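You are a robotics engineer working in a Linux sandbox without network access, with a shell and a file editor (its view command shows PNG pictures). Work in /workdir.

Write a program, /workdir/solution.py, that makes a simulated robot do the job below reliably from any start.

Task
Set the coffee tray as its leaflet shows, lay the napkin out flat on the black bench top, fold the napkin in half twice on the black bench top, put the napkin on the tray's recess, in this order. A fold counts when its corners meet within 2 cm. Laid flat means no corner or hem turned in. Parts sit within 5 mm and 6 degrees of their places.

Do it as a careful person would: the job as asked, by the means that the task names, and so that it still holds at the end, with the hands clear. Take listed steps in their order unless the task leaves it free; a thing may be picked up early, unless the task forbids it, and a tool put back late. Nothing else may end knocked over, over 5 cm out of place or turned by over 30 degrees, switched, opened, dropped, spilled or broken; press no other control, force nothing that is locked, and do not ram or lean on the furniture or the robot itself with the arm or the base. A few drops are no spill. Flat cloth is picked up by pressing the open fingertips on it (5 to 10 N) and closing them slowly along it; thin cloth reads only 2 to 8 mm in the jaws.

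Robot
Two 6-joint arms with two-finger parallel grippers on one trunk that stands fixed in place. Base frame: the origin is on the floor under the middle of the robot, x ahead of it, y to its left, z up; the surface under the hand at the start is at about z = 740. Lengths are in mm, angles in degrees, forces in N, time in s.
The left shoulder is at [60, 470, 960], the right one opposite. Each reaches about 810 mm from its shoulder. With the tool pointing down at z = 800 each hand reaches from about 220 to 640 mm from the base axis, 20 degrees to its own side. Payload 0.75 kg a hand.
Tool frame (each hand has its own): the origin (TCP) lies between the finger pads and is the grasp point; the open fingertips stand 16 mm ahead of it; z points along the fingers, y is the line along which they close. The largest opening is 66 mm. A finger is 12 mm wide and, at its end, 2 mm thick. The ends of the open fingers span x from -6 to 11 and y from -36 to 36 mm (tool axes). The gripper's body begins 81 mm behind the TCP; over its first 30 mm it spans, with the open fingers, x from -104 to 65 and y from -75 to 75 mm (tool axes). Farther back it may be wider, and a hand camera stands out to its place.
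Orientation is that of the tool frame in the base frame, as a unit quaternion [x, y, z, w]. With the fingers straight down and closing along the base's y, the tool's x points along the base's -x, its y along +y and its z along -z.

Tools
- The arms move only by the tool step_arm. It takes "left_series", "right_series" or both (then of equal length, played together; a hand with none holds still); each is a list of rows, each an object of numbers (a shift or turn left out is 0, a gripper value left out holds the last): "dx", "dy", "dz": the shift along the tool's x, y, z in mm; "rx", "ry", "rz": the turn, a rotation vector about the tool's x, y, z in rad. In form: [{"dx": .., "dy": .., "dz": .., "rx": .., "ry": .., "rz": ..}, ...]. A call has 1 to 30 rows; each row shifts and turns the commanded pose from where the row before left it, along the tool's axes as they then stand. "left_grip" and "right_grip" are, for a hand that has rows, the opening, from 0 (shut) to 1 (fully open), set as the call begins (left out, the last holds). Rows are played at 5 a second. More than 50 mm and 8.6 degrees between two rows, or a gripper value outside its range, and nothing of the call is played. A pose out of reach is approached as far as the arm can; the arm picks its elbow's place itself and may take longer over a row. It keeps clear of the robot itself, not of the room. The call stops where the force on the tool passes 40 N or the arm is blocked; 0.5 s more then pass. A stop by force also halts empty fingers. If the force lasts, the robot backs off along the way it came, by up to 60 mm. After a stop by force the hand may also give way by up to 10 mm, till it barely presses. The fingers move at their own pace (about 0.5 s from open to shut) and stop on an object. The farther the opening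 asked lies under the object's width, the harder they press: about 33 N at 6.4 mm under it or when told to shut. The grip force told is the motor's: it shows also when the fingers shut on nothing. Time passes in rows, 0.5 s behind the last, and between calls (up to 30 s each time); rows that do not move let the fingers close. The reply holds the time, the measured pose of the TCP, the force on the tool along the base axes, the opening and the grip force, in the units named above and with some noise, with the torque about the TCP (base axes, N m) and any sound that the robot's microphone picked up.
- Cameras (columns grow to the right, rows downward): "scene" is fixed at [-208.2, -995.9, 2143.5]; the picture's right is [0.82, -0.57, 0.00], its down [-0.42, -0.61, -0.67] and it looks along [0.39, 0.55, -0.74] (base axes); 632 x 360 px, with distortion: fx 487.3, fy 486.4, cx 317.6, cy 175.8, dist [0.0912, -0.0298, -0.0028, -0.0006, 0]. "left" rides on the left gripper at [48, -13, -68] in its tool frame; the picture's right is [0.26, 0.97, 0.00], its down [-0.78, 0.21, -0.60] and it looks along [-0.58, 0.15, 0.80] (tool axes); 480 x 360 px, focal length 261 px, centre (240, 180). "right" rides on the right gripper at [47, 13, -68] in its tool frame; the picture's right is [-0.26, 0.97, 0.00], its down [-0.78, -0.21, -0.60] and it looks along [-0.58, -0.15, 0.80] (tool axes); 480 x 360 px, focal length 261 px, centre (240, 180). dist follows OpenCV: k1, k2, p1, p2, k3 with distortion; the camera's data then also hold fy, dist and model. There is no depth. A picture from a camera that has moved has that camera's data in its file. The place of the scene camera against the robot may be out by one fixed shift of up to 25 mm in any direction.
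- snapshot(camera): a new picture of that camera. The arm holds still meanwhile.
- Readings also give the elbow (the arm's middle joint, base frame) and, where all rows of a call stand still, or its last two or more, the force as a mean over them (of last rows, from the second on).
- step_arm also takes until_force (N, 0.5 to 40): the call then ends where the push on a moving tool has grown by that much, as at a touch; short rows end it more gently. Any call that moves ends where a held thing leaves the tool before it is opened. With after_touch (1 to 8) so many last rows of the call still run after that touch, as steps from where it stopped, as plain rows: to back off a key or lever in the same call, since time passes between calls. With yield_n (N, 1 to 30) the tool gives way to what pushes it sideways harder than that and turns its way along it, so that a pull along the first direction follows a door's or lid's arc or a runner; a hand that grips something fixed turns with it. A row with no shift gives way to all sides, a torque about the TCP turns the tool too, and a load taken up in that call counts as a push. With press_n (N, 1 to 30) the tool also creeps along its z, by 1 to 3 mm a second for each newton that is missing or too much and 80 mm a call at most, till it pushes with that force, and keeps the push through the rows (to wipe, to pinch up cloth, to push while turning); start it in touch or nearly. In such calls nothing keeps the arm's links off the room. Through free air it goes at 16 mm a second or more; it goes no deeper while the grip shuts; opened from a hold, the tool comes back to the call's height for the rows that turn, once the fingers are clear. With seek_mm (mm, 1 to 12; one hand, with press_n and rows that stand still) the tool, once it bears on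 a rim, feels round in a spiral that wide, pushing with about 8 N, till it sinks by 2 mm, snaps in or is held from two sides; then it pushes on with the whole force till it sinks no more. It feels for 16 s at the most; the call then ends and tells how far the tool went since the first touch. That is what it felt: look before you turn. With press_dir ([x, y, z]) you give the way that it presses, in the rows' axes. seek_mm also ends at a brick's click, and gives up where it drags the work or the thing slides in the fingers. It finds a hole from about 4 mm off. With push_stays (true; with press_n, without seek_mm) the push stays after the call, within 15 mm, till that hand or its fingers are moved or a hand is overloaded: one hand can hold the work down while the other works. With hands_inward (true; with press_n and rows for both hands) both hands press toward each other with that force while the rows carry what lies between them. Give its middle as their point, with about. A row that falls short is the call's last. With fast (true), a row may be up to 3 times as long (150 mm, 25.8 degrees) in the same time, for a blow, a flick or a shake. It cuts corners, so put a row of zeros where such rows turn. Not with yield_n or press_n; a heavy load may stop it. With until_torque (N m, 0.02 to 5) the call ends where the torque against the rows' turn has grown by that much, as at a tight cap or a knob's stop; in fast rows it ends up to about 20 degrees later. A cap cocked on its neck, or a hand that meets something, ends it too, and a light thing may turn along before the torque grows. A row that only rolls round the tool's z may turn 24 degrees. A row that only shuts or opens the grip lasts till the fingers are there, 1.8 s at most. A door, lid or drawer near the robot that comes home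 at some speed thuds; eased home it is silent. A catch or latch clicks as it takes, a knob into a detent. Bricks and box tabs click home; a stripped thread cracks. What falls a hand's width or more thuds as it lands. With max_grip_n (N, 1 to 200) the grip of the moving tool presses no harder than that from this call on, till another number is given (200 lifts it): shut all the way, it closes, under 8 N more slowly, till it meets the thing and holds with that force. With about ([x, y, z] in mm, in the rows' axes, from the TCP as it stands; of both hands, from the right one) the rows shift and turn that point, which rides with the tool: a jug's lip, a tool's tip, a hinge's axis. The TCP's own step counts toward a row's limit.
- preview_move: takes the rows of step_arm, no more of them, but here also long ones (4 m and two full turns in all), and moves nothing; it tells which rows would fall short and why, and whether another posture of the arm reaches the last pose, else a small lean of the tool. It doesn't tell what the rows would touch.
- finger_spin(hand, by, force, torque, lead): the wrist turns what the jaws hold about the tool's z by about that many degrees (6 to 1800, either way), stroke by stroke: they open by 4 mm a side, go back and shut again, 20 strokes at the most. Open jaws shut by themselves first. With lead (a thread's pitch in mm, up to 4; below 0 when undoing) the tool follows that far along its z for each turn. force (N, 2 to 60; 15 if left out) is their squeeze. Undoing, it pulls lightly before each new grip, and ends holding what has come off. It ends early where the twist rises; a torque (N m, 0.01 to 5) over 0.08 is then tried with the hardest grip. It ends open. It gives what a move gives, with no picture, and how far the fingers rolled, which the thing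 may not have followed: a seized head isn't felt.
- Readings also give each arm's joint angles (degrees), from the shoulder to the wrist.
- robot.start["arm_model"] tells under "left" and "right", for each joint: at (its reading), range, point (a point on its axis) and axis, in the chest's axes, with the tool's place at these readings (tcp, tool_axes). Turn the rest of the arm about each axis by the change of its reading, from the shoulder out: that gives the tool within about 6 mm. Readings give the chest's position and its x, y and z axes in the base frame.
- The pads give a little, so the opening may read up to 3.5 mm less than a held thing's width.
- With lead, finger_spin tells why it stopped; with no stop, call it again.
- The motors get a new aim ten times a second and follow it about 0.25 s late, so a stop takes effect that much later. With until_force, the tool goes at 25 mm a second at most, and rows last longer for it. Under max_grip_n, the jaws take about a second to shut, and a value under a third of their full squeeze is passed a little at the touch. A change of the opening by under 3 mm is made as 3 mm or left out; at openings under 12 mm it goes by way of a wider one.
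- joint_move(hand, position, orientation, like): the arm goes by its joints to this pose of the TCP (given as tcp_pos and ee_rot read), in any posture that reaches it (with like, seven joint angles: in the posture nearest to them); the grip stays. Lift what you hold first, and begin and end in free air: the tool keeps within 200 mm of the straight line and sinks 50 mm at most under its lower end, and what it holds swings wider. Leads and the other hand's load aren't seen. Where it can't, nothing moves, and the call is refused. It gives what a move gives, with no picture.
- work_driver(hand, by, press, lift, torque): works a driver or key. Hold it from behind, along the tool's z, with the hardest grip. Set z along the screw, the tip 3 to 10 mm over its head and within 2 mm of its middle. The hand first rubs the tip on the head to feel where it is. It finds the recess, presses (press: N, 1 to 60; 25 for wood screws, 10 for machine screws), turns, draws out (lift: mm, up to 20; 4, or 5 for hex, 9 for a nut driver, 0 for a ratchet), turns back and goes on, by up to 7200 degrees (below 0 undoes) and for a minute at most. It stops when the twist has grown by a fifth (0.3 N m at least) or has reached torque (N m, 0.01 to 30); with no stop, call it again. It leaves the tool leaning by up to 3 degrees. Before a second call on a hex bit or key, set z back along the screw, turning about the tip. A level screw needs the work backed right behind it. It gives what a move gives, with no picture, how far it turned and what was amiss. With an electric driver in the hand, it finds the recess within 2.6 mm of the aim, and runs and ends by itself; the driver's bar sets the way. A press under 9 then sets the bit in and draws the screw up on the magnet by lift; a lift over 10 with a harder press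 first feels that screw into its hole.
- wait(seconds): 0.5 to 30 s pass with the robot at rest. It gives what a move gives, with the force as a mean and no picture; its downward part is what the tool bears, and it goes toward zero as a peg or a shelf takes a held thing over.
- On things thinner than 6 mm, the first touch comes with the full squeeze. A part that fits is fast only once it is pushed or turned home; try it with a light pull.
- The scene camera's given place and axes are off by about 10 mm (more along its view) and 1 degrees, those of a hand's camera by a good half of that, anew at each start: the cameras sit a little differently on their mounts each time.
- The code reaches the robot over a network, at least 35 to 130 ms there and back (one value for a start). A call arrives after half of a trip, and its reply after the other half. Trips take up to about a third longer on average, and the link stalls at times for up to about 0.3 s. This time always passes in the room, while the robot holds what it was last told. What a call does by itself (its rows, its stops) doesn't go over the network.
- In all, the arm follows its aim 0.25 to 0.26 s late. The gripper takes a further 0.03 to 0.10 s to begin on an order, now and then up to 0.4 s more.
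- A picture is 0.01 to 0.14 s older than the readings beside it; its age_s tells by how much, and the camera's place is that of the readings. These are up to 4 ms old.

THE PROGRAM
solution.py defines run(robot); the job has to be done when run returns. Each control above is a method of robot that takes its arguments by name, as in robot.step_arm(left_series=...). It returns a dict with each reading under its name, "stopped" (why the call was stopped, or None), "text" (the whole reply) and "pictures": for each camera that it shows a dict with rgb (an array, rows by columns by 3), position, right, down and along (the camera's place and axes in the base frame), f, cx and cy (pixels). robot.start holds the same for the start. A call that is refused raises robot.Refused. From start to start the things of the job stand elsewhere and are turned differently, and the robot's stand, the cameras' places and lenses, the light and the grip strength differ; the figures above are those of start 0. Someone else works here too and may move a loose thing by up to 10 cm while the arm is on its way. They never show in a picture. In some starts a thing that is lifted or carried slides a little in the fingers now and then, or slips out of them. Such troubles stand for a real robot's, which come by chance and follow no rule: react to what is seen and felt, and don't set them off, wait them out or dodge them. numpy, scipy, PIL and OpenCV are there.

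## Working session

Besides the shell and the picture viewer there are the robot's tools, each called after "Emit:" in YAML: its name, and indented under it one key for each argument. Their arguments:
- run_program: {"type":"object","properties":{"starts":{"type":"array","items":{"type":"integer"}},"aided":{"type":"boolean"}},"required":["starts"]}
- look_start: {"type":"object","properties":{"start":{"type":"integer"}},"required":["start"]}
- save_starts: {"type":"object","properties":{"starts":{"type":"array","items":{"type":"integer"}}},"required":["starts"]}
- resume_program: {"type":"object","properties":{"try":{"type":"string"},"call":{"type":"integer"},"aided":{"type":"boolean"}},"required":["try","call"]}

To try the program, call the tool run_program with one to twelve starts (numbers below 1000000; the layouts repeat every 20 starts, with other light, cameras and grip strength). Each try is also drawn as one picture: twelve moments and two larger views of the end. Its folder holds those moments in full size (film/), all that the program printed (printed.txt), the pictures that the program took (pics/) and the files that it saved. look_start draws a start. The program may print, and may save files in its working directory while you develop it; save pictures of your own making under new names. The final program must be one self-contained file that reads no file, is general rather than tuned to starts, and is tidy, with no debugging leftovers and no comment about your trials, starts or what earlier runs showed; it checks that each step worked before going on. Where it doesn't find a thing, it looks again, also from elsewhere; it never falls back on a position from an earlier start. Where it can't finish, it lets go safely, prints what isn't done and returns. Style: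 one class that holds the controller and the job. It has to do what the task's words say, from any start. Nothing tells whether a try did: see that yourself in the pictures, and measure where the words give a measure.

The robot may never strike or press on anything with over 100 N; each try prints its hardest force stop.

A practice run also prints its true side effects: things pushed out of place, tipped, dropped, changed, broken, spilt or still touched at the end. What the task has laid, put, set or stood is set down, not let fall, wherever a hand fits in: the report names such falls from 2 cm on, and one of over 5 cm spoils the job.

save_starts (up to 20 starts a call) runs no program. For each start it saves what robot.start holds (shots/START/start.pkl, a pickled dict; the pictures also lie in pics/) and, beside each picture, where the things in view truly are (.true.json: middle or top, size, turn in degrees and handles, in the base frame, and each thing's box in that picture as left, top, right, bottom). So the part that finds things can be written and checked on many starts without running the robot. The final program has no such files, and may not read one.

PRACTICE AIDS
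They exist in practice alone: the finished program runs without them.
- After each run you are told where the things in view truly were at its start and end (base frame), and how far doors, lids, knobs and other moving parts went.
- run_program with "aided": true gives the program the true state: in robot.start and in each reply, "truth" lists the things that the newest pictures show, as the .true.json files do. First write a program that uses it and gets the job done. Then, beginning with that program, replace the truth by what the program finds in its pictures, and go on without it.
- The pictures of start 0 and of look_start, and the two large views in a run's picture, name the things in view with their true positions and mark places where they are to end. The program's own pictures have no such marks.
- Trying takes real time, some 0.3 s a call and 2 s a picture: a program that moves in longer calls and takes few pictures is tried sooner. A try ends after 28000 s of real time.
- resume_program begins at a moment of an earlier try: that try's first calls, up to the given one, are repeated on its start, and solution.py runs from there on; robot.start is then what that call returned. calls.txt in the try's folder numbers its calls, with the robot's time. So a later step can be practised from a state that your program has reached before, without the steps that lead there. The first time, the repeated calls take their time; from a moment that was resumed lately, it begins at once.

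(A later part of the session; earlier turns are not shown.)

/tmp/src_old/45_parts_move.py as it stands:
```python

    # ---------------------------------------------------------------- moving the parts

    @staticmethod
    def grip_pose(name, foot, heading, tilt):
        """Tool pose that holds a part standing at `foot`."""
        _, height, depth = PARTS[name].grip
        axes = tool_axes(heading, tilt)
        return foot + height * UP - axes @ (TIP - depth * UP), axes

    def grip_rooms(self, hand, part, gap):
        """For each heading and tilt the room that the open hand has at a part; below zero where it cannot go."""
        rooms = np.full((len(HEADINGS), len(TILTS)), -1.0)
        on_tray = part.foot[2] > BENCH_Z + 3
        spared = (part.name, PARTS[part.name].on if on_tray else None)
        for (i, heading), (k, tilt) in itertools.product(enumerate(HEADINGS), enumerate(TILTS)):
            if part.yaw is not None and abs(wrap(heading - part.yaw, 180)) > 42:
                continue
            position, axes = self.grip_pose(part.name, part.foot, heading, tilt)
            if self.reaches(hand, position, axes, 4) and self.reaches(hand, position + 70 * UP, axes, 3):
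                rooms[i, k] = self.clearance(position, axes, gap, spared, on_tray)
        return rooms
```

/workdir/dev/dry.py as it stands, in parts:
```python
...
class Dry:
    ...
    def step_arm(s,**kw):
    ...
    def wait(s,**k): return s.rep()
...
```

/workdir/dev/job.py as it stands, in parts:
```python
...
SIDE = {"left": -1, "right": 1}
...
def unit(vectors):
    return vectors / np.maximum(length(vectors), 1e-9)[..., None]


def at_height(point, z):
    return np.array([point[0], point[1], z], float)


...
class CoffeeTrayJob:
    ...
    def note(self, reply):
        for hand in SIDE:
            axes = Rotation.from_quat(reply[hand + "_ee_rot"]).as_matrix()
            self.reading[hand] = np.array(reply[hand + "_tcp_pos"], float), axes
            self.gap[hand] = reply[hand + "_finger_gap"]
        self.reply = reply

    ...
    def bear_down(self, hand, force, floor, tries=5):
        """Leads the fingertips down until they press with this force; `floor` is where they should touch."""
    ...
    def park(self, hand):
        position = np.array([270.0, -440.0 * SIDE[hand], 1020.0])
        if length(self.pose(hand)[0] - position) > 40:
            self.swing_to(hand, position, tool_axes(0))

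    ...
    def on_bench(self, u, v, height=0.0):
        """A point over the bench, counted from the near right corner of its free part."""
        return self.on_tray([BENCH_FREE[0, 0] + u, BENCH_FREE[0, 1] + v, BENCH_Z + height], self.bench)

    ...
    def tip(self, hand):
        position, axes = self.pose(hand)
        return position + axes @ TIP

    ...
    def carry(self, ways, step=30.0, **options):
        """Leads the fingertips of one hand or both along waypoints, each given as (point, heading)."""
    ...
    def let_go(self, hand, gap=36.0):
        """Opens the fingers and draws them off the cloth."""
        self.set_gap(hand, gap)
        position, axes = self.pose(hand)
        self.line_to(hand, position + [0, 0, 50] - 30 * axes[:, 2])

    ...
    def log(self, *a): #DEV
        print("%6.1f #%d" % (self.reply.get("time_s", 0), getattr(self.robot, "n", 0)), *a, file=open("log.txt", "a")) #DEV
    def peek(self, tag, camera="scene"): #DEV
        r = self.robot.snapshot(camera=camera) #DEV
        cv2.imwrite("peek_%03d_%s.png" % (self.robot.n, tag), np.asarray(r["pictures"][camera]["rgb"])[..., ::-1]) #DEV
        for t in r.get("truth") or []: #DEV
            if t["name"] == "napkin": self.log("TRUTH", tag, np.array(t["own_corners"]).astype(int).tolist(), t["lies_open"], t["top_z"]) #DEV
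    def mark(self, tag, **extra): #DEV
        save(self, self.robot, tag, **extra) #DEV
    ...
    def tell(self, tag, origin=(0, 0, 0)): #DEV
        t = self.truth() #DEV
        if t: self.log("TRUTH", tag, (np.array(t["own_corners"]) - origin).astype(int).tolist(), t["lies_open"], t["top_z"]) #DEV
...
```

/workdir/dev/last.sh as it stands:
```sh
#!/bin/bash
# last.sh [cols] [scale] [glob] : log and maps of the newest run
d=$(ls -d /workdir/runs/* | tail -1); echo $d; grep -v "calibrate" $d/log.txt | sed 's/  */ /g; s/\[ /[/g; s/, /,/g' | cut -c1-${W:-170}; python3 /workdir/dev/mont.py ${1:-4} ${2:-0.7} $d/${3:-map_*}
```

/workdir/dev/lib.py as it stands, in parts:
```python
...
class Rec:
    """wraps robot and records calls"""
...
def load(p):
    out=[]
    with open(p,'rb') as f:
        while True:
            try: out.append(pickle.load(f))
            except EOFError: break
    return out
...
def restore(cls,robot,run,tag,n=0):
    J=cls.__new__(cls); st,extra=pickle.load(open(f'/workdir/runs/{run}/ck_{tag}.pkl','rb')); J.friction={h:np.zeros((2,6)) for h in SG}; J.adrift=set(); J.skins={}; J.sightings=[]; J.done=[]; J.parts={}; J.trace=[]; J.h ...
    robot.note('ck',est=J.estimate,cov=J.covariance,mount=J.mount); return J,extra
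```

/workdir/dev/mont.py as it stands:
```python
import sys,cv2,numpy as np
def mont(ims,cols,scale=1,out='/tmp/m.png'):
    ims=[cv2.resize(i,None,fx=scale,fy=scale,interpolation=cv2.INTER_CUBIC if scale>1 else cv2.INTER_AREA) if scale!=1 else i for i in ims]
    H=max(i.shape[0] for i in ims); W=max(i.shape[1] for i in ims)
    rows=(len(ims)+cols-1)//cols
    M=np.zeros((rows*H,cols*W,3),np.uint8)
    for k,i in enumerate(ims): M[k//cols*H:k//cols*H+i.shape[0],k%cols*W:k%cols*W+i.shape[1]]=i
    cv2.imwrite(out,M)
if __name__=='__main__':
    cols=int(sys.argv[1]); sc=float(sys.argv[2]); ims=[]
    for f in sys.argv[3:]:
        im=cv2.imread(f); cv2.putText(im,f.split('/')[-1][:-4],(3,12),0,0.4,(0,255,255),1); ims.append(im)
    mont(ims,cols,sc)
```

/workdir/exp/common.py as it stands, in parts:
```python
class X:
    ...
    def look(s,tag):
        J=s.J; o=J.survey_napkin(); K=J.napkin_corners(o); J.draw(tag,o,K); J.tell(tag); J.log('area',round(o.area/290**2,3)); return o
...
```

```bash
cd /workdir && sed -n 1,40p src/60_cloth.py; sed -n 180,291p src/45_parts_move.py; cat dev/lib.py | head -90
```

```text
    # ---------------------------------------------------------------- handling cloth

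    def tip(self, hand):
        position, axes = self.pose(hand)
        return position + axes @ TIP

    def leaning(self, hand, tip, heading):
        """Tool pose with the fingertips at or near `tip`, leaning no more than the arm's reach asks for."""
        outward = bearing(tip - self.shoulder(hand))
        steepest = min(45.0 + 0.5 * max(tip[2] - BENCH_Z, 0), 95.0)
        roll = np.clip(outward - heading, -162, 162)
        for short in np.arange(0.0, 300.0, 4.0):
            near = tip - short * direction(outward)
            for lean in sorted(np.arange(-40.0, steepest), key=abs) if short == 0 else np.arange(steepest, 20, -4):
                axes = tool_axes(outward, lean) @ turn("z", roll)
                q = self.joints_for(hand, near - axes @ TIP, axes)
                if q[1] < JOINT_HIGH[1] - 3 and 32 < q[2] < 150 and 16 < q[4] < 112:
                    return near - axes @ TIP, axes
        return tip - axes @ TIP, axes

    def carry(self, ways, step=30.0, **options):
        """Leads the fingertips of one hand or both along waypoints, each given as (point, heading)."""
        marks = {hand: np.array([np.r_[self.tip(hand), self.heading[hand]]] + [np.r_[p, h] for p, h in way])
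                 for hand, way in ways.items()}
        moves = np.array([np.diff(m, axis=0) for m in marks.values()])
        counts = np.maximum(length(moves[..., :3]) / step, np.abs(moves[..., 3]) / 7.0).max(0)
        times = np.concatenate([k + np.arange(1, n + 1) / n for k, n in enumerate(np.ceil(counts + 1e-6))])
        paths = {}
        for hand, m in marks.items():
            samples = np.stack([np.interp(times, np.arange(len(m)), column) for column in m.T], 1)
            first = self.pose(hand)[1]
            rest = spin_vector(self.leaning(hand, m[0, :3], m[0, 3])[1].T @ first)
            paths[hand] = []
            for t, row in zip(times, samples):
                position, axes = self.leaning(hand, row[:3], row[3])
                tip, axes = position + axes @ TIP, axes @ spin(rest * max(0.0, 1 - t))
                paths[hand].append(self.joints_for(hand, tip - axes @ TIP, axes))
            self.heading[hand] = m[-1, 3]
        return self.follow(paths, **options)
    def set_down(self, hand, hold, goal):
        """Lowers a held part onto its goal, and feels for the seat if it stays on the edge."""
        yaw = bearing(self.pose(hand)[1] @ hold.axes[:, 0])
        if goal.yaw is not None and hold.turned:
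            yaw += wrap(goal.yaw - yaw, PARTS[hold.name].period)
        axes = turn("z", yaw) @ hold.axes.T
        position = goal.foot - axes @ hold.foot

        def left():
            now, now_axes = self.pose(hand)
            return now + now_axes @ hold.foot - goal.foot

        self.line_to(hand, position + 12 * UP, axes, step=8, rest=3)
        self.settle(hand, position + 11 * UP, axes, hold.foot, within=(0.8, 2.5, 1.2))
        self.log("over", left(), len(self.trace)); self.trace = [] #DEV
        self.line_to(hand, position - 1.5 * UP, axes, step=2.5, rest=4)
        self.log("down", left(), self.reply[hand + "_ft_force"]) #DEV
        if left()[2] > 3:
            self.settle(hand, position - UP, axes, hold.foot, within=(1.0, 3.5, 3), tries=2)
            self.log("again", left(), self.reply[hand + "_ft_force"]) #DEV
        if left()[2] > 3.5:
            self.note(self.robot.step_arm(**{hand + "_series": [{}] * 3}, press_n=6, seek_mm=4, press_dir=(-axes[2]).tolist()))
            self.command[hand] = self.reading[hand]
            self.adrift.add(hand)
            self.log("seek", left(), self.reply[hand + "_ft_force"], self.reply["stopped"], [v for k, v in self.reply.items() if "since" in k]) #DEV

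    def move_part(self, plan):
        """Carries out a planned move; tells whether the part was let go at its goal."""
        hand, name, goal = plan.hand, plan.part.name, plan.goal
        self.log("MOVE", name, hand, plan.heading, plan.tilt, round(plan.turned), "lift", round(max(p[0][2] for p in plan.poses) - self.grip_pose(name, plan.part.foot, 0, plan.tilt)[0][2]), "cost", round(plan.cost), goal.foot.round()) #DEV
        hold = self.pick(plan)
        if hold is None:
            return False
        del self.parts[name]
        path = self.straight(hand, self.pose(hand), plan.poses[0], 12) + [self.joints_for(hand, *pose) for pose in plan.poses[1:]]
        self.follow({hand: path}, rest=3)
        if not self.holds_part(hand, name):
            self.log("LOST", self.gap, self.reply["stopped"]) #DEV
            self.release(hand, self.gap[hand])
            return False
        view, tray = self.snap(hand), self.estimate[TRAY_POSE]
        self.parts[name] = self.held_part(hold, view)
        self.calibrate(view, drift=0.5)
        self.log("tray", getattr(view, "fit", None), self.estimate[TRAY_POSE] - tray) #DEV
        goal.foot = self.on_tray(self.to_tray(goal.foot, tray))
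        self.set_down(hand, hold, goal)
        held = self.holds_part(hand, name)
        self.release(hand, self.open_gap(name, 10))
        self.parts[name] = goal
        return held

    def sits_right(self, name, views, leeway=1.0):
        """Whether the pictures show a part on its place; its entry is brought up to date."""
        place, spec = self.place_of(name), PARTS[name]
        part = self.measure(place, views, 12.0)
        if part is None:
            return False
        self.parts[name] = part
        free = self.fit_rim(part, views, [3, 3, 3, 0.1, 0.1] if spec.bulge else [3, 3, 3, 8, 8])
        turned = 0.0 if part.yaw is None else wrap(part.yaw - place.yaw, spec.period)
        self.log("CHECK", name, (part.foot - place.foot)[:2], "free", free.foot - place.foot, free.lean, "%.2f" % free.share, round(turned, 1), "true", self.miss_of(place)) #DEV
        return max(length(part.foot - place.foot) / 3.8, length(free.lean) / (5 + 0.3 * spec.skirt),
                   abs(turned) / (4.5 if spec.lug else 7.0)) < leeway

    def look_at_tray(self, hand, target, distance, asides=(-30, 30)):
        """Pictures, from different sides, of a place on the tray."""
        self.use(hand)
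        outward = bearing(target - self.shoulder(hand))
        views = [self.look_down(hand, target, distance, outward + aside) for aside in asides]
        for view in views:
            self.calibrate(view, 2.0 if view is views[0] else 0.1)
        return views

    def inspect(self, name, hand, leeway):
        """Whether a part is on its place, by two looks if need be; its entry is dropped if neither shows it."""
        supposed = self.parts[name] = self.place_of(name)
        target, other = supposed.foot + 20 * UP, next(other for other in SIDE if other != hand)
        looks = [(hand, (-30, 30)), (other if length(target - self.shoulder(other)) < 790 else hand, (-60, 0, 60))]
        if any(self.sits_right(name, self.look_at_tray(eye, target, 215, asides), leeway) for eye, asides in looks):
            return True
        if self.parts[name] is supposed:
            del self.parts[name]
        return False

    def set_part(self, name):
        """Brings one part to its place, whatever comes between."""
        for attempt in range(9):
            plan = self.next_move(name) if name in self.parts else None
            if plan is None or not self.move_part(plan):
                self.survey_parts(15.0 * (attempt % 3 - 1))
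            elif plan.part.name == name and length(plan.goal.foot - self.place_of(name).foot) < 10:
                if self.inspect(name, plan.hand, 1 + 0.05 * attempt):
                    self.done.append(name)
                    return
        raise self.Trouble("the %s could not be set" % name)

    def set_tray(self):
        """Sets all parts in the leaflet's order, then looks them over and sets again what has been disturbed."""
        self.survey_parts()
        for name in PARTS:
            self.set_part(name)
            self.mark(name) #DEV
        carriers = [spec.on for spec in PARTS.values()]
        views = self.look_at_tray("right", self.on_tray([95.0, 0.0, RIM_Z + 20]), 270)
        for name in PARTS:
            if name not in carriers and not self.sits_right(name, views):
                self.done.remove(name)
                if self.inspect(name, "right", 1.25):
                    self.done.append(name)
                else:
                    self.set_part(name)
            self.parts[name] = self.place_of(name)
import numpy as np, pickle, time
from scipy.spatial.transform import Rotation as Rot
class Rec:
    """wraps robot and records calls"""
    def __init__(s, robot):
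        s.r=robot; s.Refused=robot.Refused; s.start=robot.start; s.f=open('log.pkl','wb'); s.n=0
        pickle.dump(('start',{},robot.start),s.f); s.f.flush()
    def __getattr__(s,name):
        fn=getattr(s.r,name)
        def call(**kw):
            rep=fn(**kw); s.n+=1
            pickle.dump((name,kw,{k:v for k,v in rep.items()}),s.f); s.f.flush()
            return rep
        return call
    def note(s,tag,**kw):
        pickle.dump(('note',dict(tag=tag,**kw),{}),s.f); s.f.flush()
def load(p):
    out=[]
    with open(p,'rb') as f:
        while True:
            try: out.append(pickle.load(f))
            except EOFError: break
    return out
DOWN=np.array([[-1,0,0],[0,1,0],[0,0,-1.]])
def Rz(d): return Rot.from_euler('z',d,degrees=True).as_matrix()
def Ry(d): return Rot.from_euler('y',d,degrees=True).as_matrix()
def Rx(d): return Rot.from_euler('x',d,degrees=True).as_matrix()
def pose(r,h): return np.array(r[h+'_tcp_pos'],float), Rot.from_quat(r[h+'_ee_rot']).as_matrix()
def rows_between(p0,R0,p1,R1,step=40,ang=7.5):
    rv=Rot.from_matrix(R0.T@R1).as_rotvec()
    n=int(max(1,np.ceil(np.linalg.norm(p1-p0)/step),np.ceil(np.degrees(np.linalg.norm(rv))/ang)))
    rows=[];R=R0
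    for i in range(n):
        d=R.T@(p1-p0)/n
        rows.append(dict(dx=d[0],dy=d[1],dz=d[2],rx=rv[0]/n,ry=rv[1]/n,rz=rv[2]/n))
        R=R@Rot.from_rotvec(rv/n).as_matrix()
    return [{k:float(v) for k,v in r.items()} for r in rows]
SG={'left':-1,'right':1}
def rx(a): c,s=np.cos(a),np.sin(a); return np.array([[1,0,0],[0,c,-s],[0,s,c]])
def ry(a): c,s=np.cos(a),np.sin(a); return np.array([[c,0,s],[0,1,0],[-s,0,c]])
def rz(a): c,s=np.cos(a),np.sin(a); return np.array([[c,-s,0],[s,c,0],[0,0,1]])
def shoulder(h): return np.array([60,-470*SG[h],960.])
def fk(h,q):
    """q: 6 joint angles in degrees"""
    s=SG[h]; q=np.radians(q)
    R=rz(s*q[0])@ry(q[1]); p=shoulder(h)+R@[60,0,300.]
    R=R@ry(q[2]); p=p+R@[0,0,300.]
    R=R@rz(s*q[3])@ry(q[4])@rz(s*q[5])
    return p+R@[0,0,200.],R
def ik(h,p,R):
    s=SG[h]; w=p-200*R[:,2]-shoulder(h)
    d=np.linalg.norm(w); L1=np.hypot(60,300); L2=300
    c=(d*d-L1*L1-L2*L2)/(2*L1*L2)
    if abs(c)>1: return None
    e=np.arccos(c); off=np.arctan2(60,300)
    hd=np.arctan2(w[1],w[0]); a=np.arctan2(np.hypot(w[0],w[1]),w[2])-np.arctan2(L2*np.sin(e),L1+L2*np.cos(e))
    q2=a-off; q3=e+off
    M=(rz(hd)@ry(q2+q3)).T@R
    q5=np.arccos(np.clip(M[2,2],-1,1)); q4=np.arctan2(M[1,2],M[0,2]); q6=np.arctan2(M[2,1],-M[2,0])
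    return np.degrees([s*hd,q2,q3,s*q4,q5,s*q6])
def q6(r,h): return np.delete(np.array(r[h+'_joint angles'],float),2)
class Arms:
    def __init__(s,robot):
        s.robot=robot; s.r=robot.start
        s.cmd={h:pose(s.r,h) for h in SG}
        s.cam={}
        for h in SG:
            p,R=pose(s.r,h); c=s.r['pictures'][h]
            s.cam[h]=(R.T@(c['position']-p),R.T@np.stack([c['right'],c['down'],c['along']],1))
    def go(s,h,p,R,grip=None,**kw):
        p=np.array(p,float)
        rows=rows_between(*s.cmd[h],p,R)
        return s.play(h,rows,p,R,grip,**kw)
    def play(s,h,rows,p,R,grip=None,**kw):
        for i in range(0,len(rows),30):
            a={h+'_series':rows[i:i+30]}
            if grip is not None: a[h+'_grip']=grip
            s.r=s.robot.step_arm(**a,**kw)
            if s.r['stopped']: print('stopped',s.r['stopped'])
        s.cmd[h]=(p,R); return s.r
    def goq(s,h,p,R,grip=None):
        p=np.array(p,float)
        q0=ik(h,*s.cmd[h]); q1=ik(h,p,R)
        if q1 is None: print('no ik',p); return None
        n=int(max(2,np.ceil(np.abs(q1-q0).max()/5)))
        rows=[];a=s.cmd[h]
        for i in range(1,n+1):
            b=fk(h,q0+(q1-q0)*i/n); rows+=rows_between(*a,*b,step=49,ang=8.5); a=b
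        return s.play(h,rows,p,R,grip)
    def snap(s,c):
```

View /workdir/start0/pics/000_scene.png

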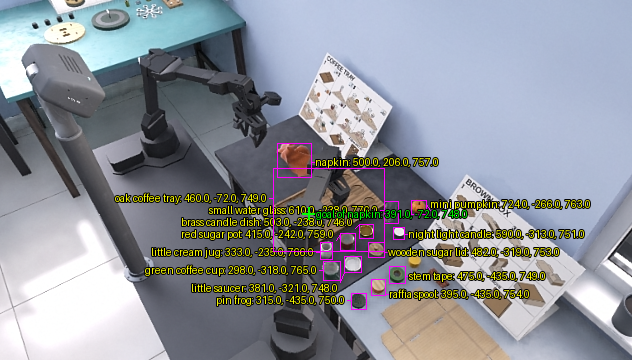

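```bash
cd /workdir && ls -d runs/02[2-4]*; for d in runs/024_*; do echo $d; grep -v calibrate $d/log.txt | sed 's/  */ /g; s/\[ /[/g; s/, /,/g' | cut -c1-130 | grep -E "TRUTH|stretch|STOP"; done; python3 dev/mont.py 7 0.55 runs/024_*/map_*; python3 - <<'E'
import json
for t in json.load(open('/workdir/shots/0/pics/000_scene.true.json')) if False else []: pass
import glob
f=glob.glob('/workdir/shots/0/**/*scene*.true.json',recursive=True)[0]
d=json.load(open(f)); d=d if isinstance(d,list) else d.get('things',d)
print([t for t in d if t['name']=='napkin'])
E
```

```text
runs/022_start0
runs/022_start13
runs/022_start2
runs/022_start4
runs/023_start0
runs/023_start7
runs/023_start9
runs/024_start0
runs/024_start2
runs/024_start4
runs/024_start7
runs/024_start0
 62.1 #34 TRUTH start [[496,313,742],[491,222,740],[450,119,741],[461,116,743]] 0.21 803.0
 84.9 #44 TRUTH kite [[552,236,741],[514,203,741],[345,234,741],[461,230,741]] 0.3 785.0
 102.9 #49 TRUTH kite [[449,179,743],[446,125,741],[274,162,743],[403,125,745]] 0.3 778.0
 120.9 #61 stretch 231.4459168660838 234 {'left': 1.7,'right': 2.0}
 122.0 #62 stretch 251.4459168660838 252 {'left': 1.7,'right': 2.0}
 122.8 #63 stretch 271.4459168660838 267 {'left': 1.7,'right': 2.0}
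 123.7 #64 stretch 291.4459168660838 283 {'left': 1.7,'right': 2.0}
 124.6 #65 stretch 311.4459168660838 293 {'left': 1.7,'right': 2.0}
 129.8 #66 TRUTH half [[533,436,748],[415,288,741],[408,68,759],[369,303,741]] 0.47 772.0
 155.9 #81 TRUTH hang [[599,381,808],[609,112,791],[592,95,1000],[614,343,1009]] 0.11 1043.0
 155.9 #82 TRUTH hang [[604,382,807],[608,111,791],[592,95,1000],[614,343,1009]] 0.11 1043.0
 180.2 #95 TRUTH end [[507,376,757],[522,96,753],[255,84,747],[284,363,742]] 0.83 769.0
runs/024_start2
 54.0 #32 TRUTH start [[466,237,741],[413,145,741],[336,71,741],[308,143,741]] 0.22 808.0
 92.5 #52 TRUTH kite [[645,180,741],[436,80,741],[357,97,745],[482,127,741]] 0.33 790.0
 111.4 #64 stretch 241.45655245918024 240 {'left': 2.0,'right': 1.9}
 112.2 #65 stretch 261.4565524591802 260 {'left': 2.0,'right': 1.9}
 112.9 #66 stretch 281.4565524591802 280 {'left': 2.0,'right': 1.9}
 113.7 #67 stretch 301.45655245918016 301 {'left': 2.0,'right': 1.9}
 114.5 #68 stretch 321.4565524591801 319 {'left': 2.0,'right': 1.9}
 115.3 #69 stretch 341.4565524591801 336 {'left': 2.0,'right': 1.9}
 116.0 #70 stretch 361.4565524591801 349 {'left': 2.0,'right': 1.9}
 121.4 #71 TRUTH half [[592,338,741],[355,199,741],[405,-29,772],[457,223,742]] 0.5 772.0
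 173.4 #107 TRUTH hang [[614,269,798],[588,243,1042],[586,-18,1026],[638,30,863]] 0.16 1048.0
 173.4 #108 TRUTH hang [[619,271,799],[588,243,1042],[587,-18,1026],[639,31,863]] 0.17 1048.0
 193.0 #120 TRUTH end [[526,293,741],[253,259,744],[257,-7,758],[494,24,741]] 0.75 765.0
runs/024_start4
 66.5 #37 TRUTH start [[517,292,745],[486,199,741],[412,49,741],[525,215,771]] 0.26 796.0
 89.1 #47 TRUTH kite [[627,428,748],[589,275,741],[396,226,744],[606,330,748]] 0.31 788.0
 102.5 #51 TRUTH kite [[630,380,741],[617,284,741],[426,228,743],[635,344,748]] 0.28 787.0
 113.3 #55 TRUTH kite [[625,350,741],[629,302,741],[438,261,741],[662,338,756]] 0.25 788.0
 124.3 #59 STOPPED stopped in row 14 (left hand): the force on the tool passed its limit at 49 N (the readings are from after the 
 124.3 #59 TRUTH kite [[629,357,740],[640,314,741],[442,297,741],[669,346,769]] 0.24 793.0
 139.3 #69 TRUTH end [[625,356,741],[634,307,741],[439,298,741],[666,329,778]] 0.25 794.0
runs/024_start7
 40.8 #25 TRUTH start [[531,180,741],[486,103,740],[418,3,741],[510,64,776]] 0.23 789.0
 94.7 #66 TRUTH end [[530,188,741],[486,104,741],[418,3,741],[512,51,766]] 0.23 787.0
[{'name': 'napkin', 'centre': [500.0, 206.0, 757.0], 'corners': [[453.0, 283.0, 741.0], [450.0, 119.0, 741.0], [533.0, 97.0, 742.0], [496.0, 313.0, 742.0]], 'top_z': 803.0, 'own_corners': [[496.0, 313.0, 742.0], [491.0, 222.0, 740.0], [450.0, 119.0, 741.0], [461.0, 116.0, 743.0]], 'lies_open': 0.21, 'box': [277, 143, 311, 177]}]
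```

View /tmp/m.png

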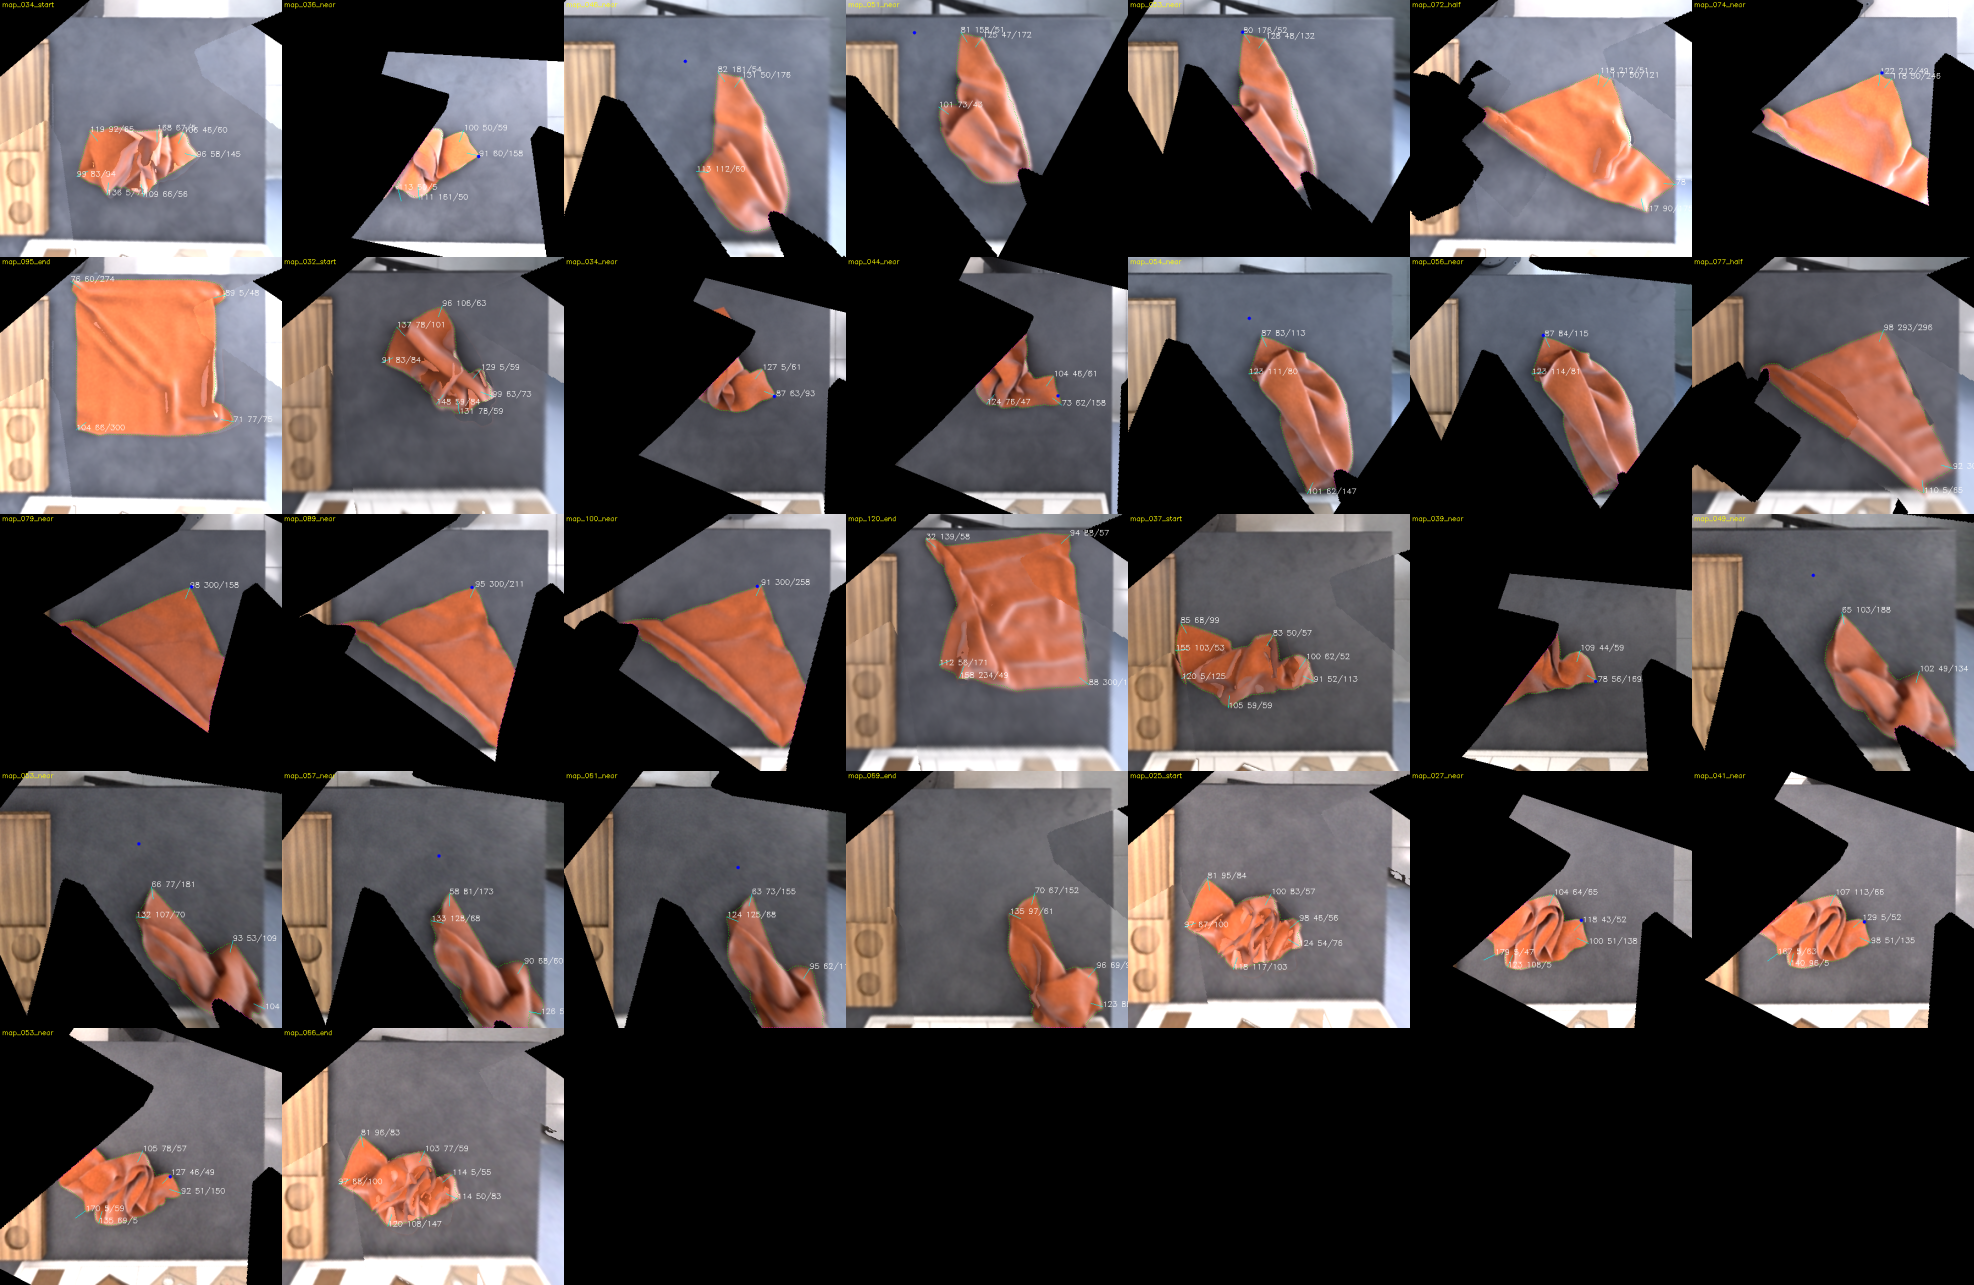

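```bash
cd /workdir && cat >> exp/common.py <<'E'
    def pair(s,pts,sp,v=175,**k):
        J=s.J
        return J.carry({h:[(J.on_bench(u,v-side*sp/2,z),45.0*side) for u,z in pts] for h,side in SIDE.items()},**k)
    def shake(s,vec,pattern,n):
        J=s.J; kw={}
        for h in SIDE:
            R=J.command[h][1]; d=R.T@np.array(vec,float)
            kw[h+'_series']=[dict(dx=float(d[0]*p),dy=float(d[1]*p),dz=float(d[2]*p)) for p in pattern*n]
        t=J.reply['time_s']; J.note(s.robot.step_arm(fast=True,**kw)); J.log('shake',round(J.reply['time_s']-t,1),J.reply['stopped'],J.gap,[k for k in J.reply if 'reach' in k])
    def lay(s,tag,sp=222):
        s.pair([(200,330),(355,292)],sp); s.pair([(290,255),(45,4),(25,4)],sp); s.J.tell(tag); s.J.peek(tag,'left')
E
cat > exp/r4.py <<'E'
exec(open('/workdir/exp/common.py').read())
def run(robot):
    robot=Rec(robot); J,e=restore(CoffeeTrayJob,robot,'024_start0','two',80); x=X(J,robot)
    J.friction={h:np.zeros((2,6)) for h in SIDE} if not hasattr(J,'friction') else J.friction
    l,r=J.tip('left'),J.tip('right'); line=unit(at_height(l-r,0)); m=at_height((l+r)/2,1060)
    J.carry({h:[(m-side*111*line,J.heading[h])] for h,side in SIDE.items()})
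    x.lay('l1'); x.lay('l2')
    x.pair([(60,300),(60,290),(110,250),(300,40)],222); J.tell('back'); x.pair([(250,330)],222)
    x.lay('l3')
    x.pair([(170,370)],222); x.shake([70,0,0],[.5,-1,-1,1,.5],1); J.tell('s'); x.shake([70,0,0],[1,-1,-1,1],6); J.tell('s'); J.peek('s'); J.note(robot.wait(seconds=4))
    x.lay('l4')
    x.pair([(170,400)],222); x.shake([0,0,110],[-1,1],12); J.tell('s'); J.note(robot.wait(seconds=3))
    x.lay('l5')
    x.pair([(170,370)],222); x.shake([110,0,0],[1,-1],12); J.tell('s'); J.peek('s'); J.note(robot.wait(seconds=3))
    x.lay('l6')
    x.lay('l7',240); x.lay('l8',205)
    for h in SIDE: J.bear_down(h,3.0,742); J.let_go(h)
    J.park('right'); x.look('e'); J.mark('e')
E
python3 dev/build.py exp/r4.py && python3 dev/dry.py 024_start0 80 | tail -3
```

```text
dry ok: calls 51 rows 946 cpu 2
```

Emit:
resume_program:
  try: "024_start0"
  call: 80
  aided: true

```text
start 0: the program ran to its end; ended at 289 s after 55 calls; force stops 0; side effects: none; picture: runs/040_start0/film.png
truly, at the start (base frame, mm): small water glass middle [610.0, -238.0, 776.0], turned -57.0 degrees; brass candle dish middle [503.0, -238.0, 746.0], turned -80.0 degrees; mini pumpkin middle [724.0, -266.0, 763.0], turned -94.0 degrees; red sugar pot middle [415.0, -242.0, 759.0], turned -90.0 degrees; little cream jug middle [333.0, -235.0, 766.0], turned -163.0 degrees; little saucer middle [381.0, -321.0, 748.0], turned -96.0 degrees; green coffee cup middle [298.0, -318.0, 765.0], turned -84.0 degrees; wooden sugar lid middle [482.0, -319.0, 753.0], turned -84.0 degrees; night light candle middle [590.0, -313.0, 751.0], turned -112.0 degrees; napkin middle [500.0, 206.0, 757.0], its own corners [[496.0, 313.0, 742.0], [491.0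, 222.0, 740.0], [450.0, 119.0, 741.0], [461.0, 116.0, 743.0]], 21% lying open; black bench top top [545.0, 33.0, 740.0], turned 90.0 degrees; tray's recess top [391.0, -72.0, 748.0], turned -90.0 degrees; oak coffee tray middle [460.0, -72.0, 749.0], turned -90.0 degrees; raffia spool middle [395.0, -435.0, 754.0], turned -90.0 degrees; pin frog middle [315.0, -435.0, 750.0], turned -90.0 degrees; stem tape middle [475.0, -435.0, 749.0], turned -90.0 degrees
truly, at the end (base frame, mm): small water glass middle [610.0, -238.0, 776.0], turned -57.0 degrees; mini pumpkin middle [724.0, -266.0, 763.0], turned -94.0 degrees; red sugar pot middle [415.0, -242.0, 759.0], turned -90.0 degrees; little cream jug middle [333.0, -235.0, 766.0], turned -163.0 degrees; little saucer middle [381.0, -321.0, 748.0], turned -96.0 degrees; green coffee cup middle [298.0, -318.0, 765.0], turned -84.0 degrees; wooden sugar lid middle [482.0, -319.0, 753.0], turned -84.0 degrees; night light candle middle [590.0, -313.0, 751.0], turned -112.0 degrees; napkin middle [408.0, 230.0, 746.0], its own corners [[487.0, 352.0, 747.0], [541.0, 99.0, 753.0], [269.0, 100.0, 743.0], [296.0, 348.0, 744.0]], 75% lying open; black bench top top [545.0, 33.0, 740.0], turned 90.0 degrees; tray's recess top [391.0, -72.0, 748.0], turned -90.0 degrees; pin frog middle [315.0, -435.0, 750.0], turned -90.0 degrees; raffia spool middle [395.0, -435.0, 754.0], turned -90.0 degrees; brown box right front ear middle [317.0, -592.0, 741.0], turned to -0.0 degrees (shut 90.0, open 0.0); brown box inner wall middle [430.0, -532.0, 741.0], turned to -0.0 degrees (shut 90.0, open 0.0); stem tape middle [475.0, -435.0, 749.0], turned -90.0 degrees
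truly, parts that move: brown box right front ear turns from 90 (shut) to 0 (open) degrees: -0 at the start, -0 to -0 on the way, -0 at the end; brown box inner wall turns from 90 (shut) to 0 (open) degrees: -0 at the start, -0 to -0 on the way, -0 at the end
```

```bash
cd /workdir && dev/last.sh 4 0.8 'peek_*l?.png' | grep -v "^/"; python3 dev/mont.py 4 0.8 runs/040_start0/peek_*_l?.png runs/040_start0/peek_*_s.png runs/040_start0/map_*
```

```text
 161.7 #83 TRUTH l1 [[499,393,748],[529,109,754],[271,93,754],[288,347,742]] 0.77 769.0
 161.7 #84 TRUTH l1 [[499,393,748],[529,109,754],[271,93,754],[287,347,742]] 0.77 769.0
 171.9 #86 TRUTH l2 [[482,372,751],[531,99,754],[268,94,754],[288,347,743]] 0.77 779.0
 171.9 #87 TRUTH l2 [[482,373,751],[531,99,754],[268,94,754],[288,347,743]] 0.77 779.0
 177.9 #88 TRUTH back [[380,398,741],[372,113,741],[529,82,777],[561,348,779]] 0.67 797.0
 188.1 #91 TRUTH l3 [[505,381,749],[538,102,753],[273,93,750],[288,346,747]] 0.79 766.0
 188.1 #92 TRUTH l3 [[505,381,749],[538,102,753],[273,93,750],[288,346,747]] 0.79 766.0
 193.1 #94 shake 1.0 None {'left': 2.0,'right': 2.0} ['right hand out of reach,approached as far as the arm can']
 193.1 #94 TRUTH s [[470,350,882],[496,75,893],[435,89,1116],[472,345,1110]] 0.19 1140.0
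 194.3 #95 shake 1.2 None {'left': 2.0,'right': 2.0} ['left hand out of reach,approached as far as the arm can','right hand out of reach,approached as far as the arm can'
 194.3 #95 TRUTH s [[529,352,895],[482,84,890],[434,90,1115],[526,342,1120]] 0.17 1138.0
 194.3 #96 TRUTH s [[507,350,898],[482,83,890],[434,90,1115],[527,341,1119]] 0.15 1138.0
 200.0 #98 STOPPED None ['row 1 (row 1: joint 5 at its end (1 is at the shoulder); short by 30.0 mm and 1.0 degrees)','row 1 (row 1: the arm is stretched; short by 8.0 mm
 206.6 #101 TRUTH l4 [[510,373,749],[533,92,753],[268,93,750],[292,346,747]] 0.8 764.0
 206.6 #102 TRUTH l4 [[510,373,749],[533,92,753],[268,93,750],[291,346,747]] 0.8 764.0
 219.6 #104 shake 9.2 None {'left': 2.0,'right': 2.0} []
 219.6 #104 TRUTH s [[401,337,904],[441,68,920],[406,92,1142],[437,343,1132]] 0.15 1169.0
 231.6 #107 TRUTH l5 [[510,373,748],[539,93,753],[272,92,749],[294,339,746]] 0.78 767.0
 231.6 #108 TRUTH l5 [[510,373,748],[538,93,753],[272,92,749],[294,339,746]] 0.78 767.0
 237.0 #110 shake 1.4 None {'left': 2.0,'right': 2.0} ['left hand out of reach,approached as far as the arm can','right hand out of reach,approached as far as the arm can
 237.0 #110 TRUTH s [[484,365,906],[481,90,887],[439,89,1113],[529,342,1121]] 0.13 1136.0
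 237.0 #111 TRUTH s [[492,366,903],[479,90,887],[439,89,1113],[530,341,1121]] 0.12 1136.0
 241.7 #113 STOPPED None ['row 1 (row 1: joint 5 at its end (1 is at the shoulder); short by 30.0 mm and 1.0 degrees)','row 1 (row 1: the arm is stretched; short by 13.0 
 248.4 #116 TRUTH l6 [[513,374,747],[540,94,754],[271,92,743],[295,340,746]] 0.77 765.0
 248.4 #117 TRUTH l6 [[513,374,748],[540,94,754],[271,92,743],[295,340,746]] 0.77 765.0
 258.2 #119 TRUTH l7 [[504,366,753],[536,96,754],[269,84,747],[295,348,746]] 0.8 769.0
 258.2 #120 TRUTH l7 [[503,366,754],[535,95,754],[268,84,747],[295,349,746]] 0.8 768.0
 268.2 #122 TRUTH l8 [[488,354,745],[543,100,753],[275,100,741],[296,332,746]] 0.73 768.0
 268.2 #123 TRUTH l8 [[488,354,745],[542,100,753],[275,100,741],[296,332,746]] 0.73 768.0
 288.7 #135 TRUTH e [[487,352,747],[541,99,753],[269,100,743],[296,348,744]] 0.75 767.0
 288.7 #135 area 0.796
 288.7 #135 CHECKPOINT e call 135
```

View /tmp/m.png

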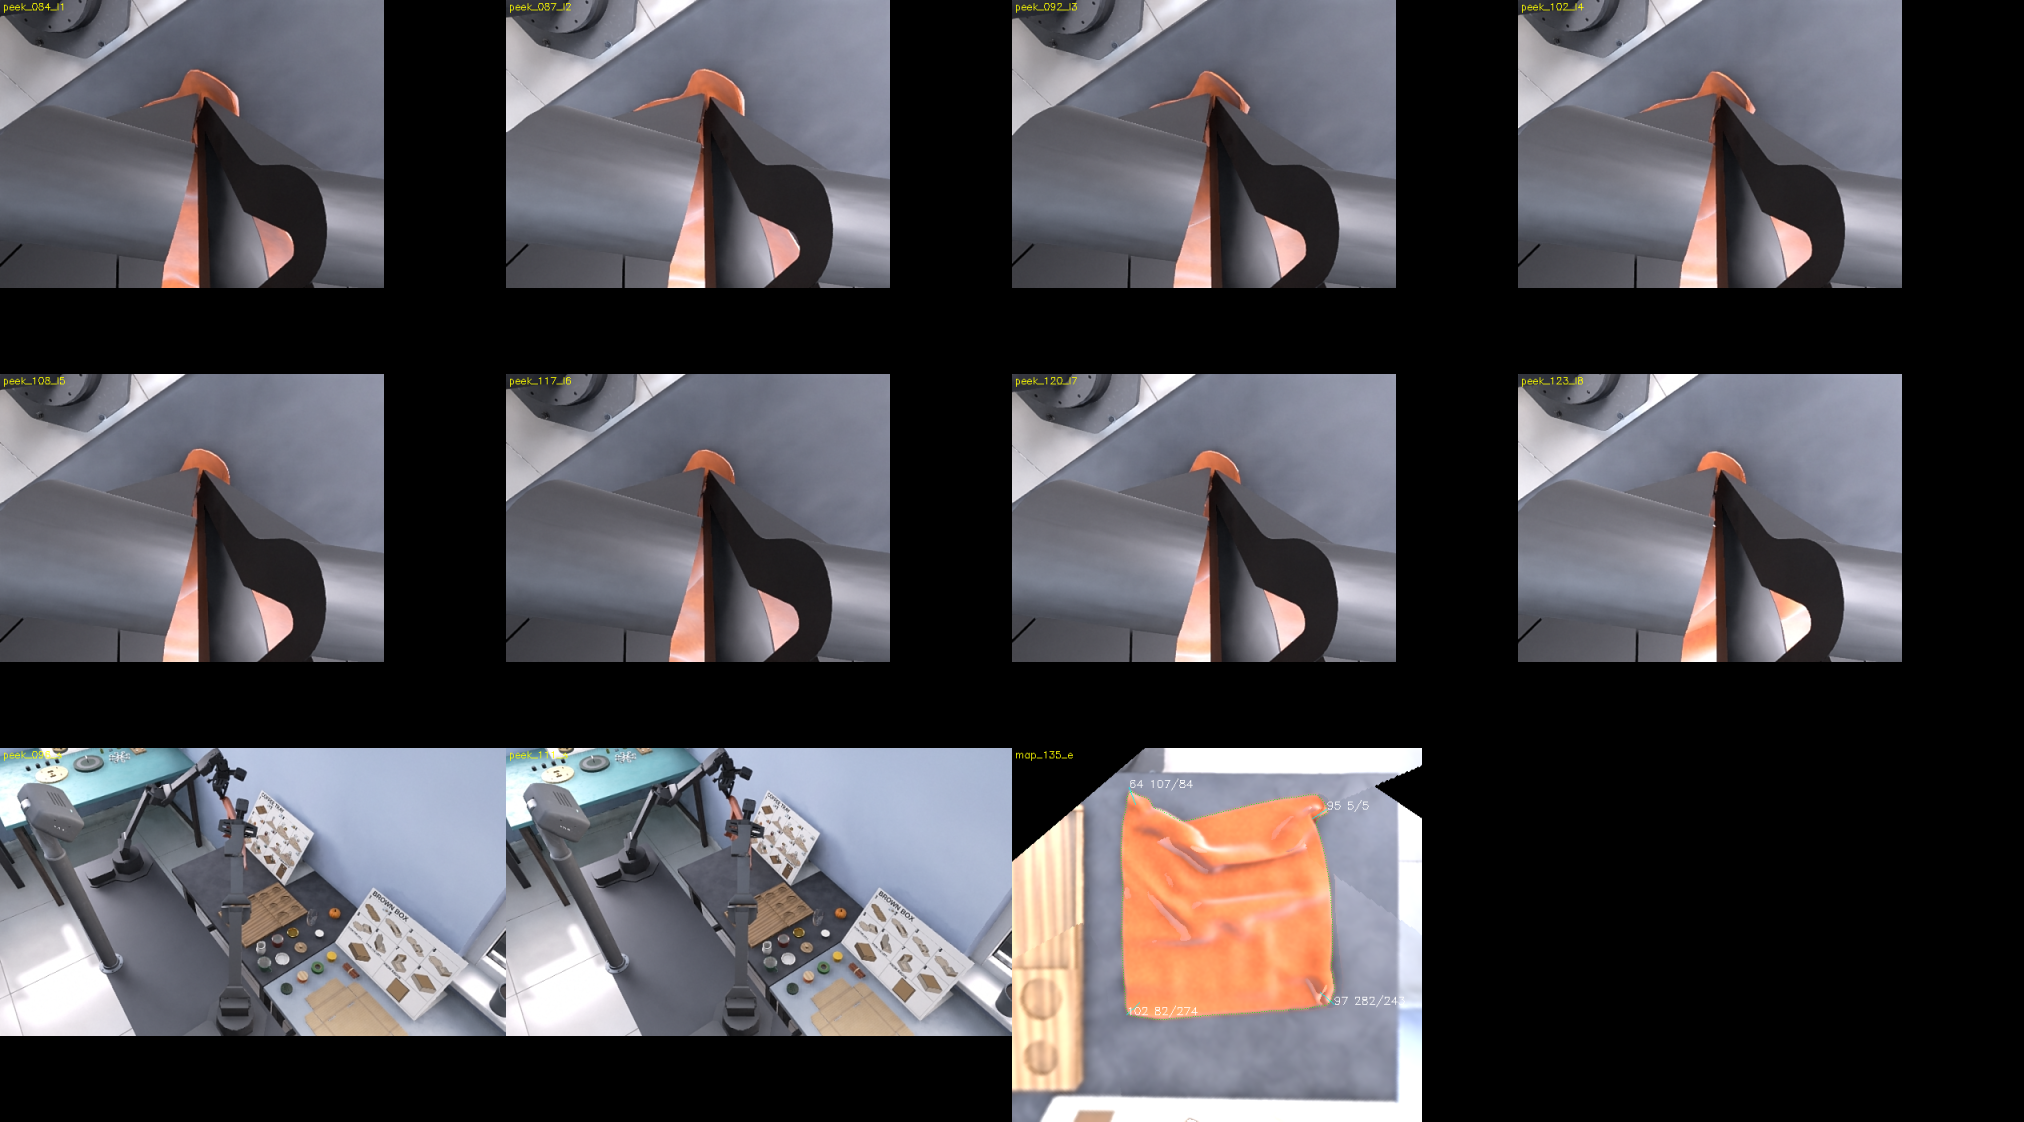

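```bash
cd /workdir && ls runs/037_start0/*.png runs/036_start0/*.png runs/020_start2/*.png runs/017_start2/*.png | tr '\n' ' '; grep -h "" runs/020_start2/log.txt 2>/dev/null | cut -c1-150 | tail -30; tail -30 runs/020_start2/printed.txt | cut -c1-150; cat exp/cloth7.py | head -40; grep -n "edge" exp/*.py | head
```

```text
runs/017_start2/film.png runs/020_start2/film.png runs/036_start0/film.png runs/037_start0/film.png runs/037_start0/map_099_a.png runs/037_start0/map_123_b.png runs/037_start0/map_160_c.png runs/037_start0/map_193_d.png  206.8 #128 stroke end [-1.87 -0.07  3.71] [-4.4, 11.1, 1.4]
 213.0 #130 STOPPED None ["row 22 (row 22: the arm would meet the robot's body; short by 13.0 mm and 4.0 degrees)"]
 213.0 #131 [[535.0, 276.0, 741.0], [252.0, 230.0, 745.0], [276.0, -51.0, 748.0], [532.0, 14.0, 741.0]] 0.95 752.0 11
 221.8 #135 stroke end [-16.94 -14.52   4.63] [8.0, -8.5, 0.5]
 224.4 #138 [[535.0, 276.0, 741.0], [252.0, 230.0, 745.0], [277.0, -51.0, 748.0], [504.0, 31.0, 741.0]] 0.9 760.0 22
 230.5 #142 stroke end [-19.12 -15.73   5.51] [-10.4, 10.2, 6.2]
 234.0 #146 [[544.0, 261.0, 741.0], [257.0, 233.0, 746.0], [268.0, -51.0, 749.0], [530.0, -7.0, 741.0]] 0.96 752.0 33
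 236.3 #148 [[544.0, 261.0, 741.0], [257.0, 233.0, 746.0], [268.0, -51.0, 749.0], [530.0, -7.0, 741.0]] 0.96 752.0 35
exec(open('/workdir/exp/common.py').read())
def run(robot):
    robot=Rec(robot); J,e=restore(CoffeeTrayJob,robot,'017_start2','flat',125); x=X(J,robot); P=x.P; N=e['N']
    C=x.W(N['own_corners']); C[:,2]=740
    d=direction(-135); x.stroke('left',C[2]-60*d,C[2]+25*d,0,z=4); x.close(C[2],d=200)
    d=direction(-45); x.stroke('left',C[3]+15*d,C[3]-45*d,3); x.close(C[3],d=200)
    x.stroke('left',C[3]-30*d,C[3]+30*d,3); x.close(C[3],d=200)
    x.look()
```

```bash
cd /workdir && ls runs/037_start0/pics | tail -4; ls runs/020_start2/pics | tail -4; python3 dev/mont.py 3 1.2 runs/037_start0/map_099_a.png runs/037_start0/map_160_c.png runs/037_start0/map_193_d.png $(ls runs/037_start0/pics/*left.png | tail -1) $(ls runs/020_start2/pics/*left.png | tail -2); cat exp/r1.py; grep TRUTH runs/037_start0/log.txt | cut -c1-120
```

```text
228_left.json
228_left.png
230_left.json
230_left.png
181_left.json
181_left.png
184_left.json
184_left.png
exec(open('/workdir/exp/common.py').read())
def run(robot):
    robot=Rec(robot); J,e=restore(CoffeeTrayJob,robot,'024_start0','flat',95); x=X(J,robot)
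    x.look('a'); C=x.C()
    for X_ in (400,450,350): x.spread(x.W([X_,318,740]),90,roll=2)
    x.look('b'); C=x.C(); c=C.mean(0)
    for k in range(4):
        d=unit(C[k]-c); x.spread(C[k]-45*d,bearing(d),roll=2)
    x.look('c'); C=x.C(); c=C.mean(0)
    for k in range(4):
        d=unit(C[k]-c); x.spread(C[k]-60*d,bearing(d),roll=0)
    x.look('d'); J.mark('d')
 187.3 #99 TRUTH a [[507, 376, 757], [522, 96, 753], [255, 84, 747], [284, 363, 742]] 0.83 769.0
 198.1 #106 TRUTH spread [[509, 378, 757], [522, 97, 753], [254, 87, 747], [286, 363, 742]] 0.84 768.0
 206.1 #112 TRUTH spread [[517, 379, 756], [521, 97, 753], [253, 86, 748], [289, 363, 742]] 0.84 761.0
 215.4 #119 TRUTH spread [[516, 378, 757], [521, 97, 753], [253, 85, 748], [290, 361, 742]] 0.84 762.0
 221.9 #123 TRUTH b [[516, 378, 757], [521, 97, 753], [253, 85, 748], [290, 361, 742]] 0.84 762.0
 234.5 #131 TRUTH spread [[526, 364, 741], [521, 97, 753], [253, 85, 748], [290, 361, 742]] 0.82 759.0
 246.9 #139 TRUTH spread [[526, 364, 741], [524, 96, 752], [253, 85, 748], [290, 361, 742]] 0.82 759.0
 260.2 #147 TRUTH spread [[525, 365, 741], [524, 96, 752], [256, 85, 745], [290, 361, 742]] 0.82 759.0
 274.2 #156 TRUTH spread [[525, 366, 741], [524, 96, 752], [253, 87, 746], [291, 361, 741]] 0.82 760.0
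 281.6 #160 TRUTH c [[525, 366, 741], [524, 96, 752], [253, 87, 746], [291, 361, 741]] 0.82 760.0
 292.5 #167 TRUTH spread [[566, 403, 741], [548, 121, 751], [276, 120, 745], [326, 390, 741]] 0.83 755.0
 304.7 #174 TRUTH spread [[566, 403, 741], [545, 122, 752], [276, 120, 745], [326, 390, 741]] 0.83 755.0
 316.0 #181 TRUTH spread [[535, 382, 747], [527, 99, 752], [246, 88, 743], [294, 364, 741]] 0.85 756.0
 328.4 #189 TRUTH spread [[511, 397, 741], [503, 128, 752], [225, 125, 730], [256, 403, 741]] 0.87 761.0
 335.7 #193 TRUTH d [[511, 397, 741], [503, 128, 752], [225, 125, 730], [256, 403, 741]] 0.87 761.0
```

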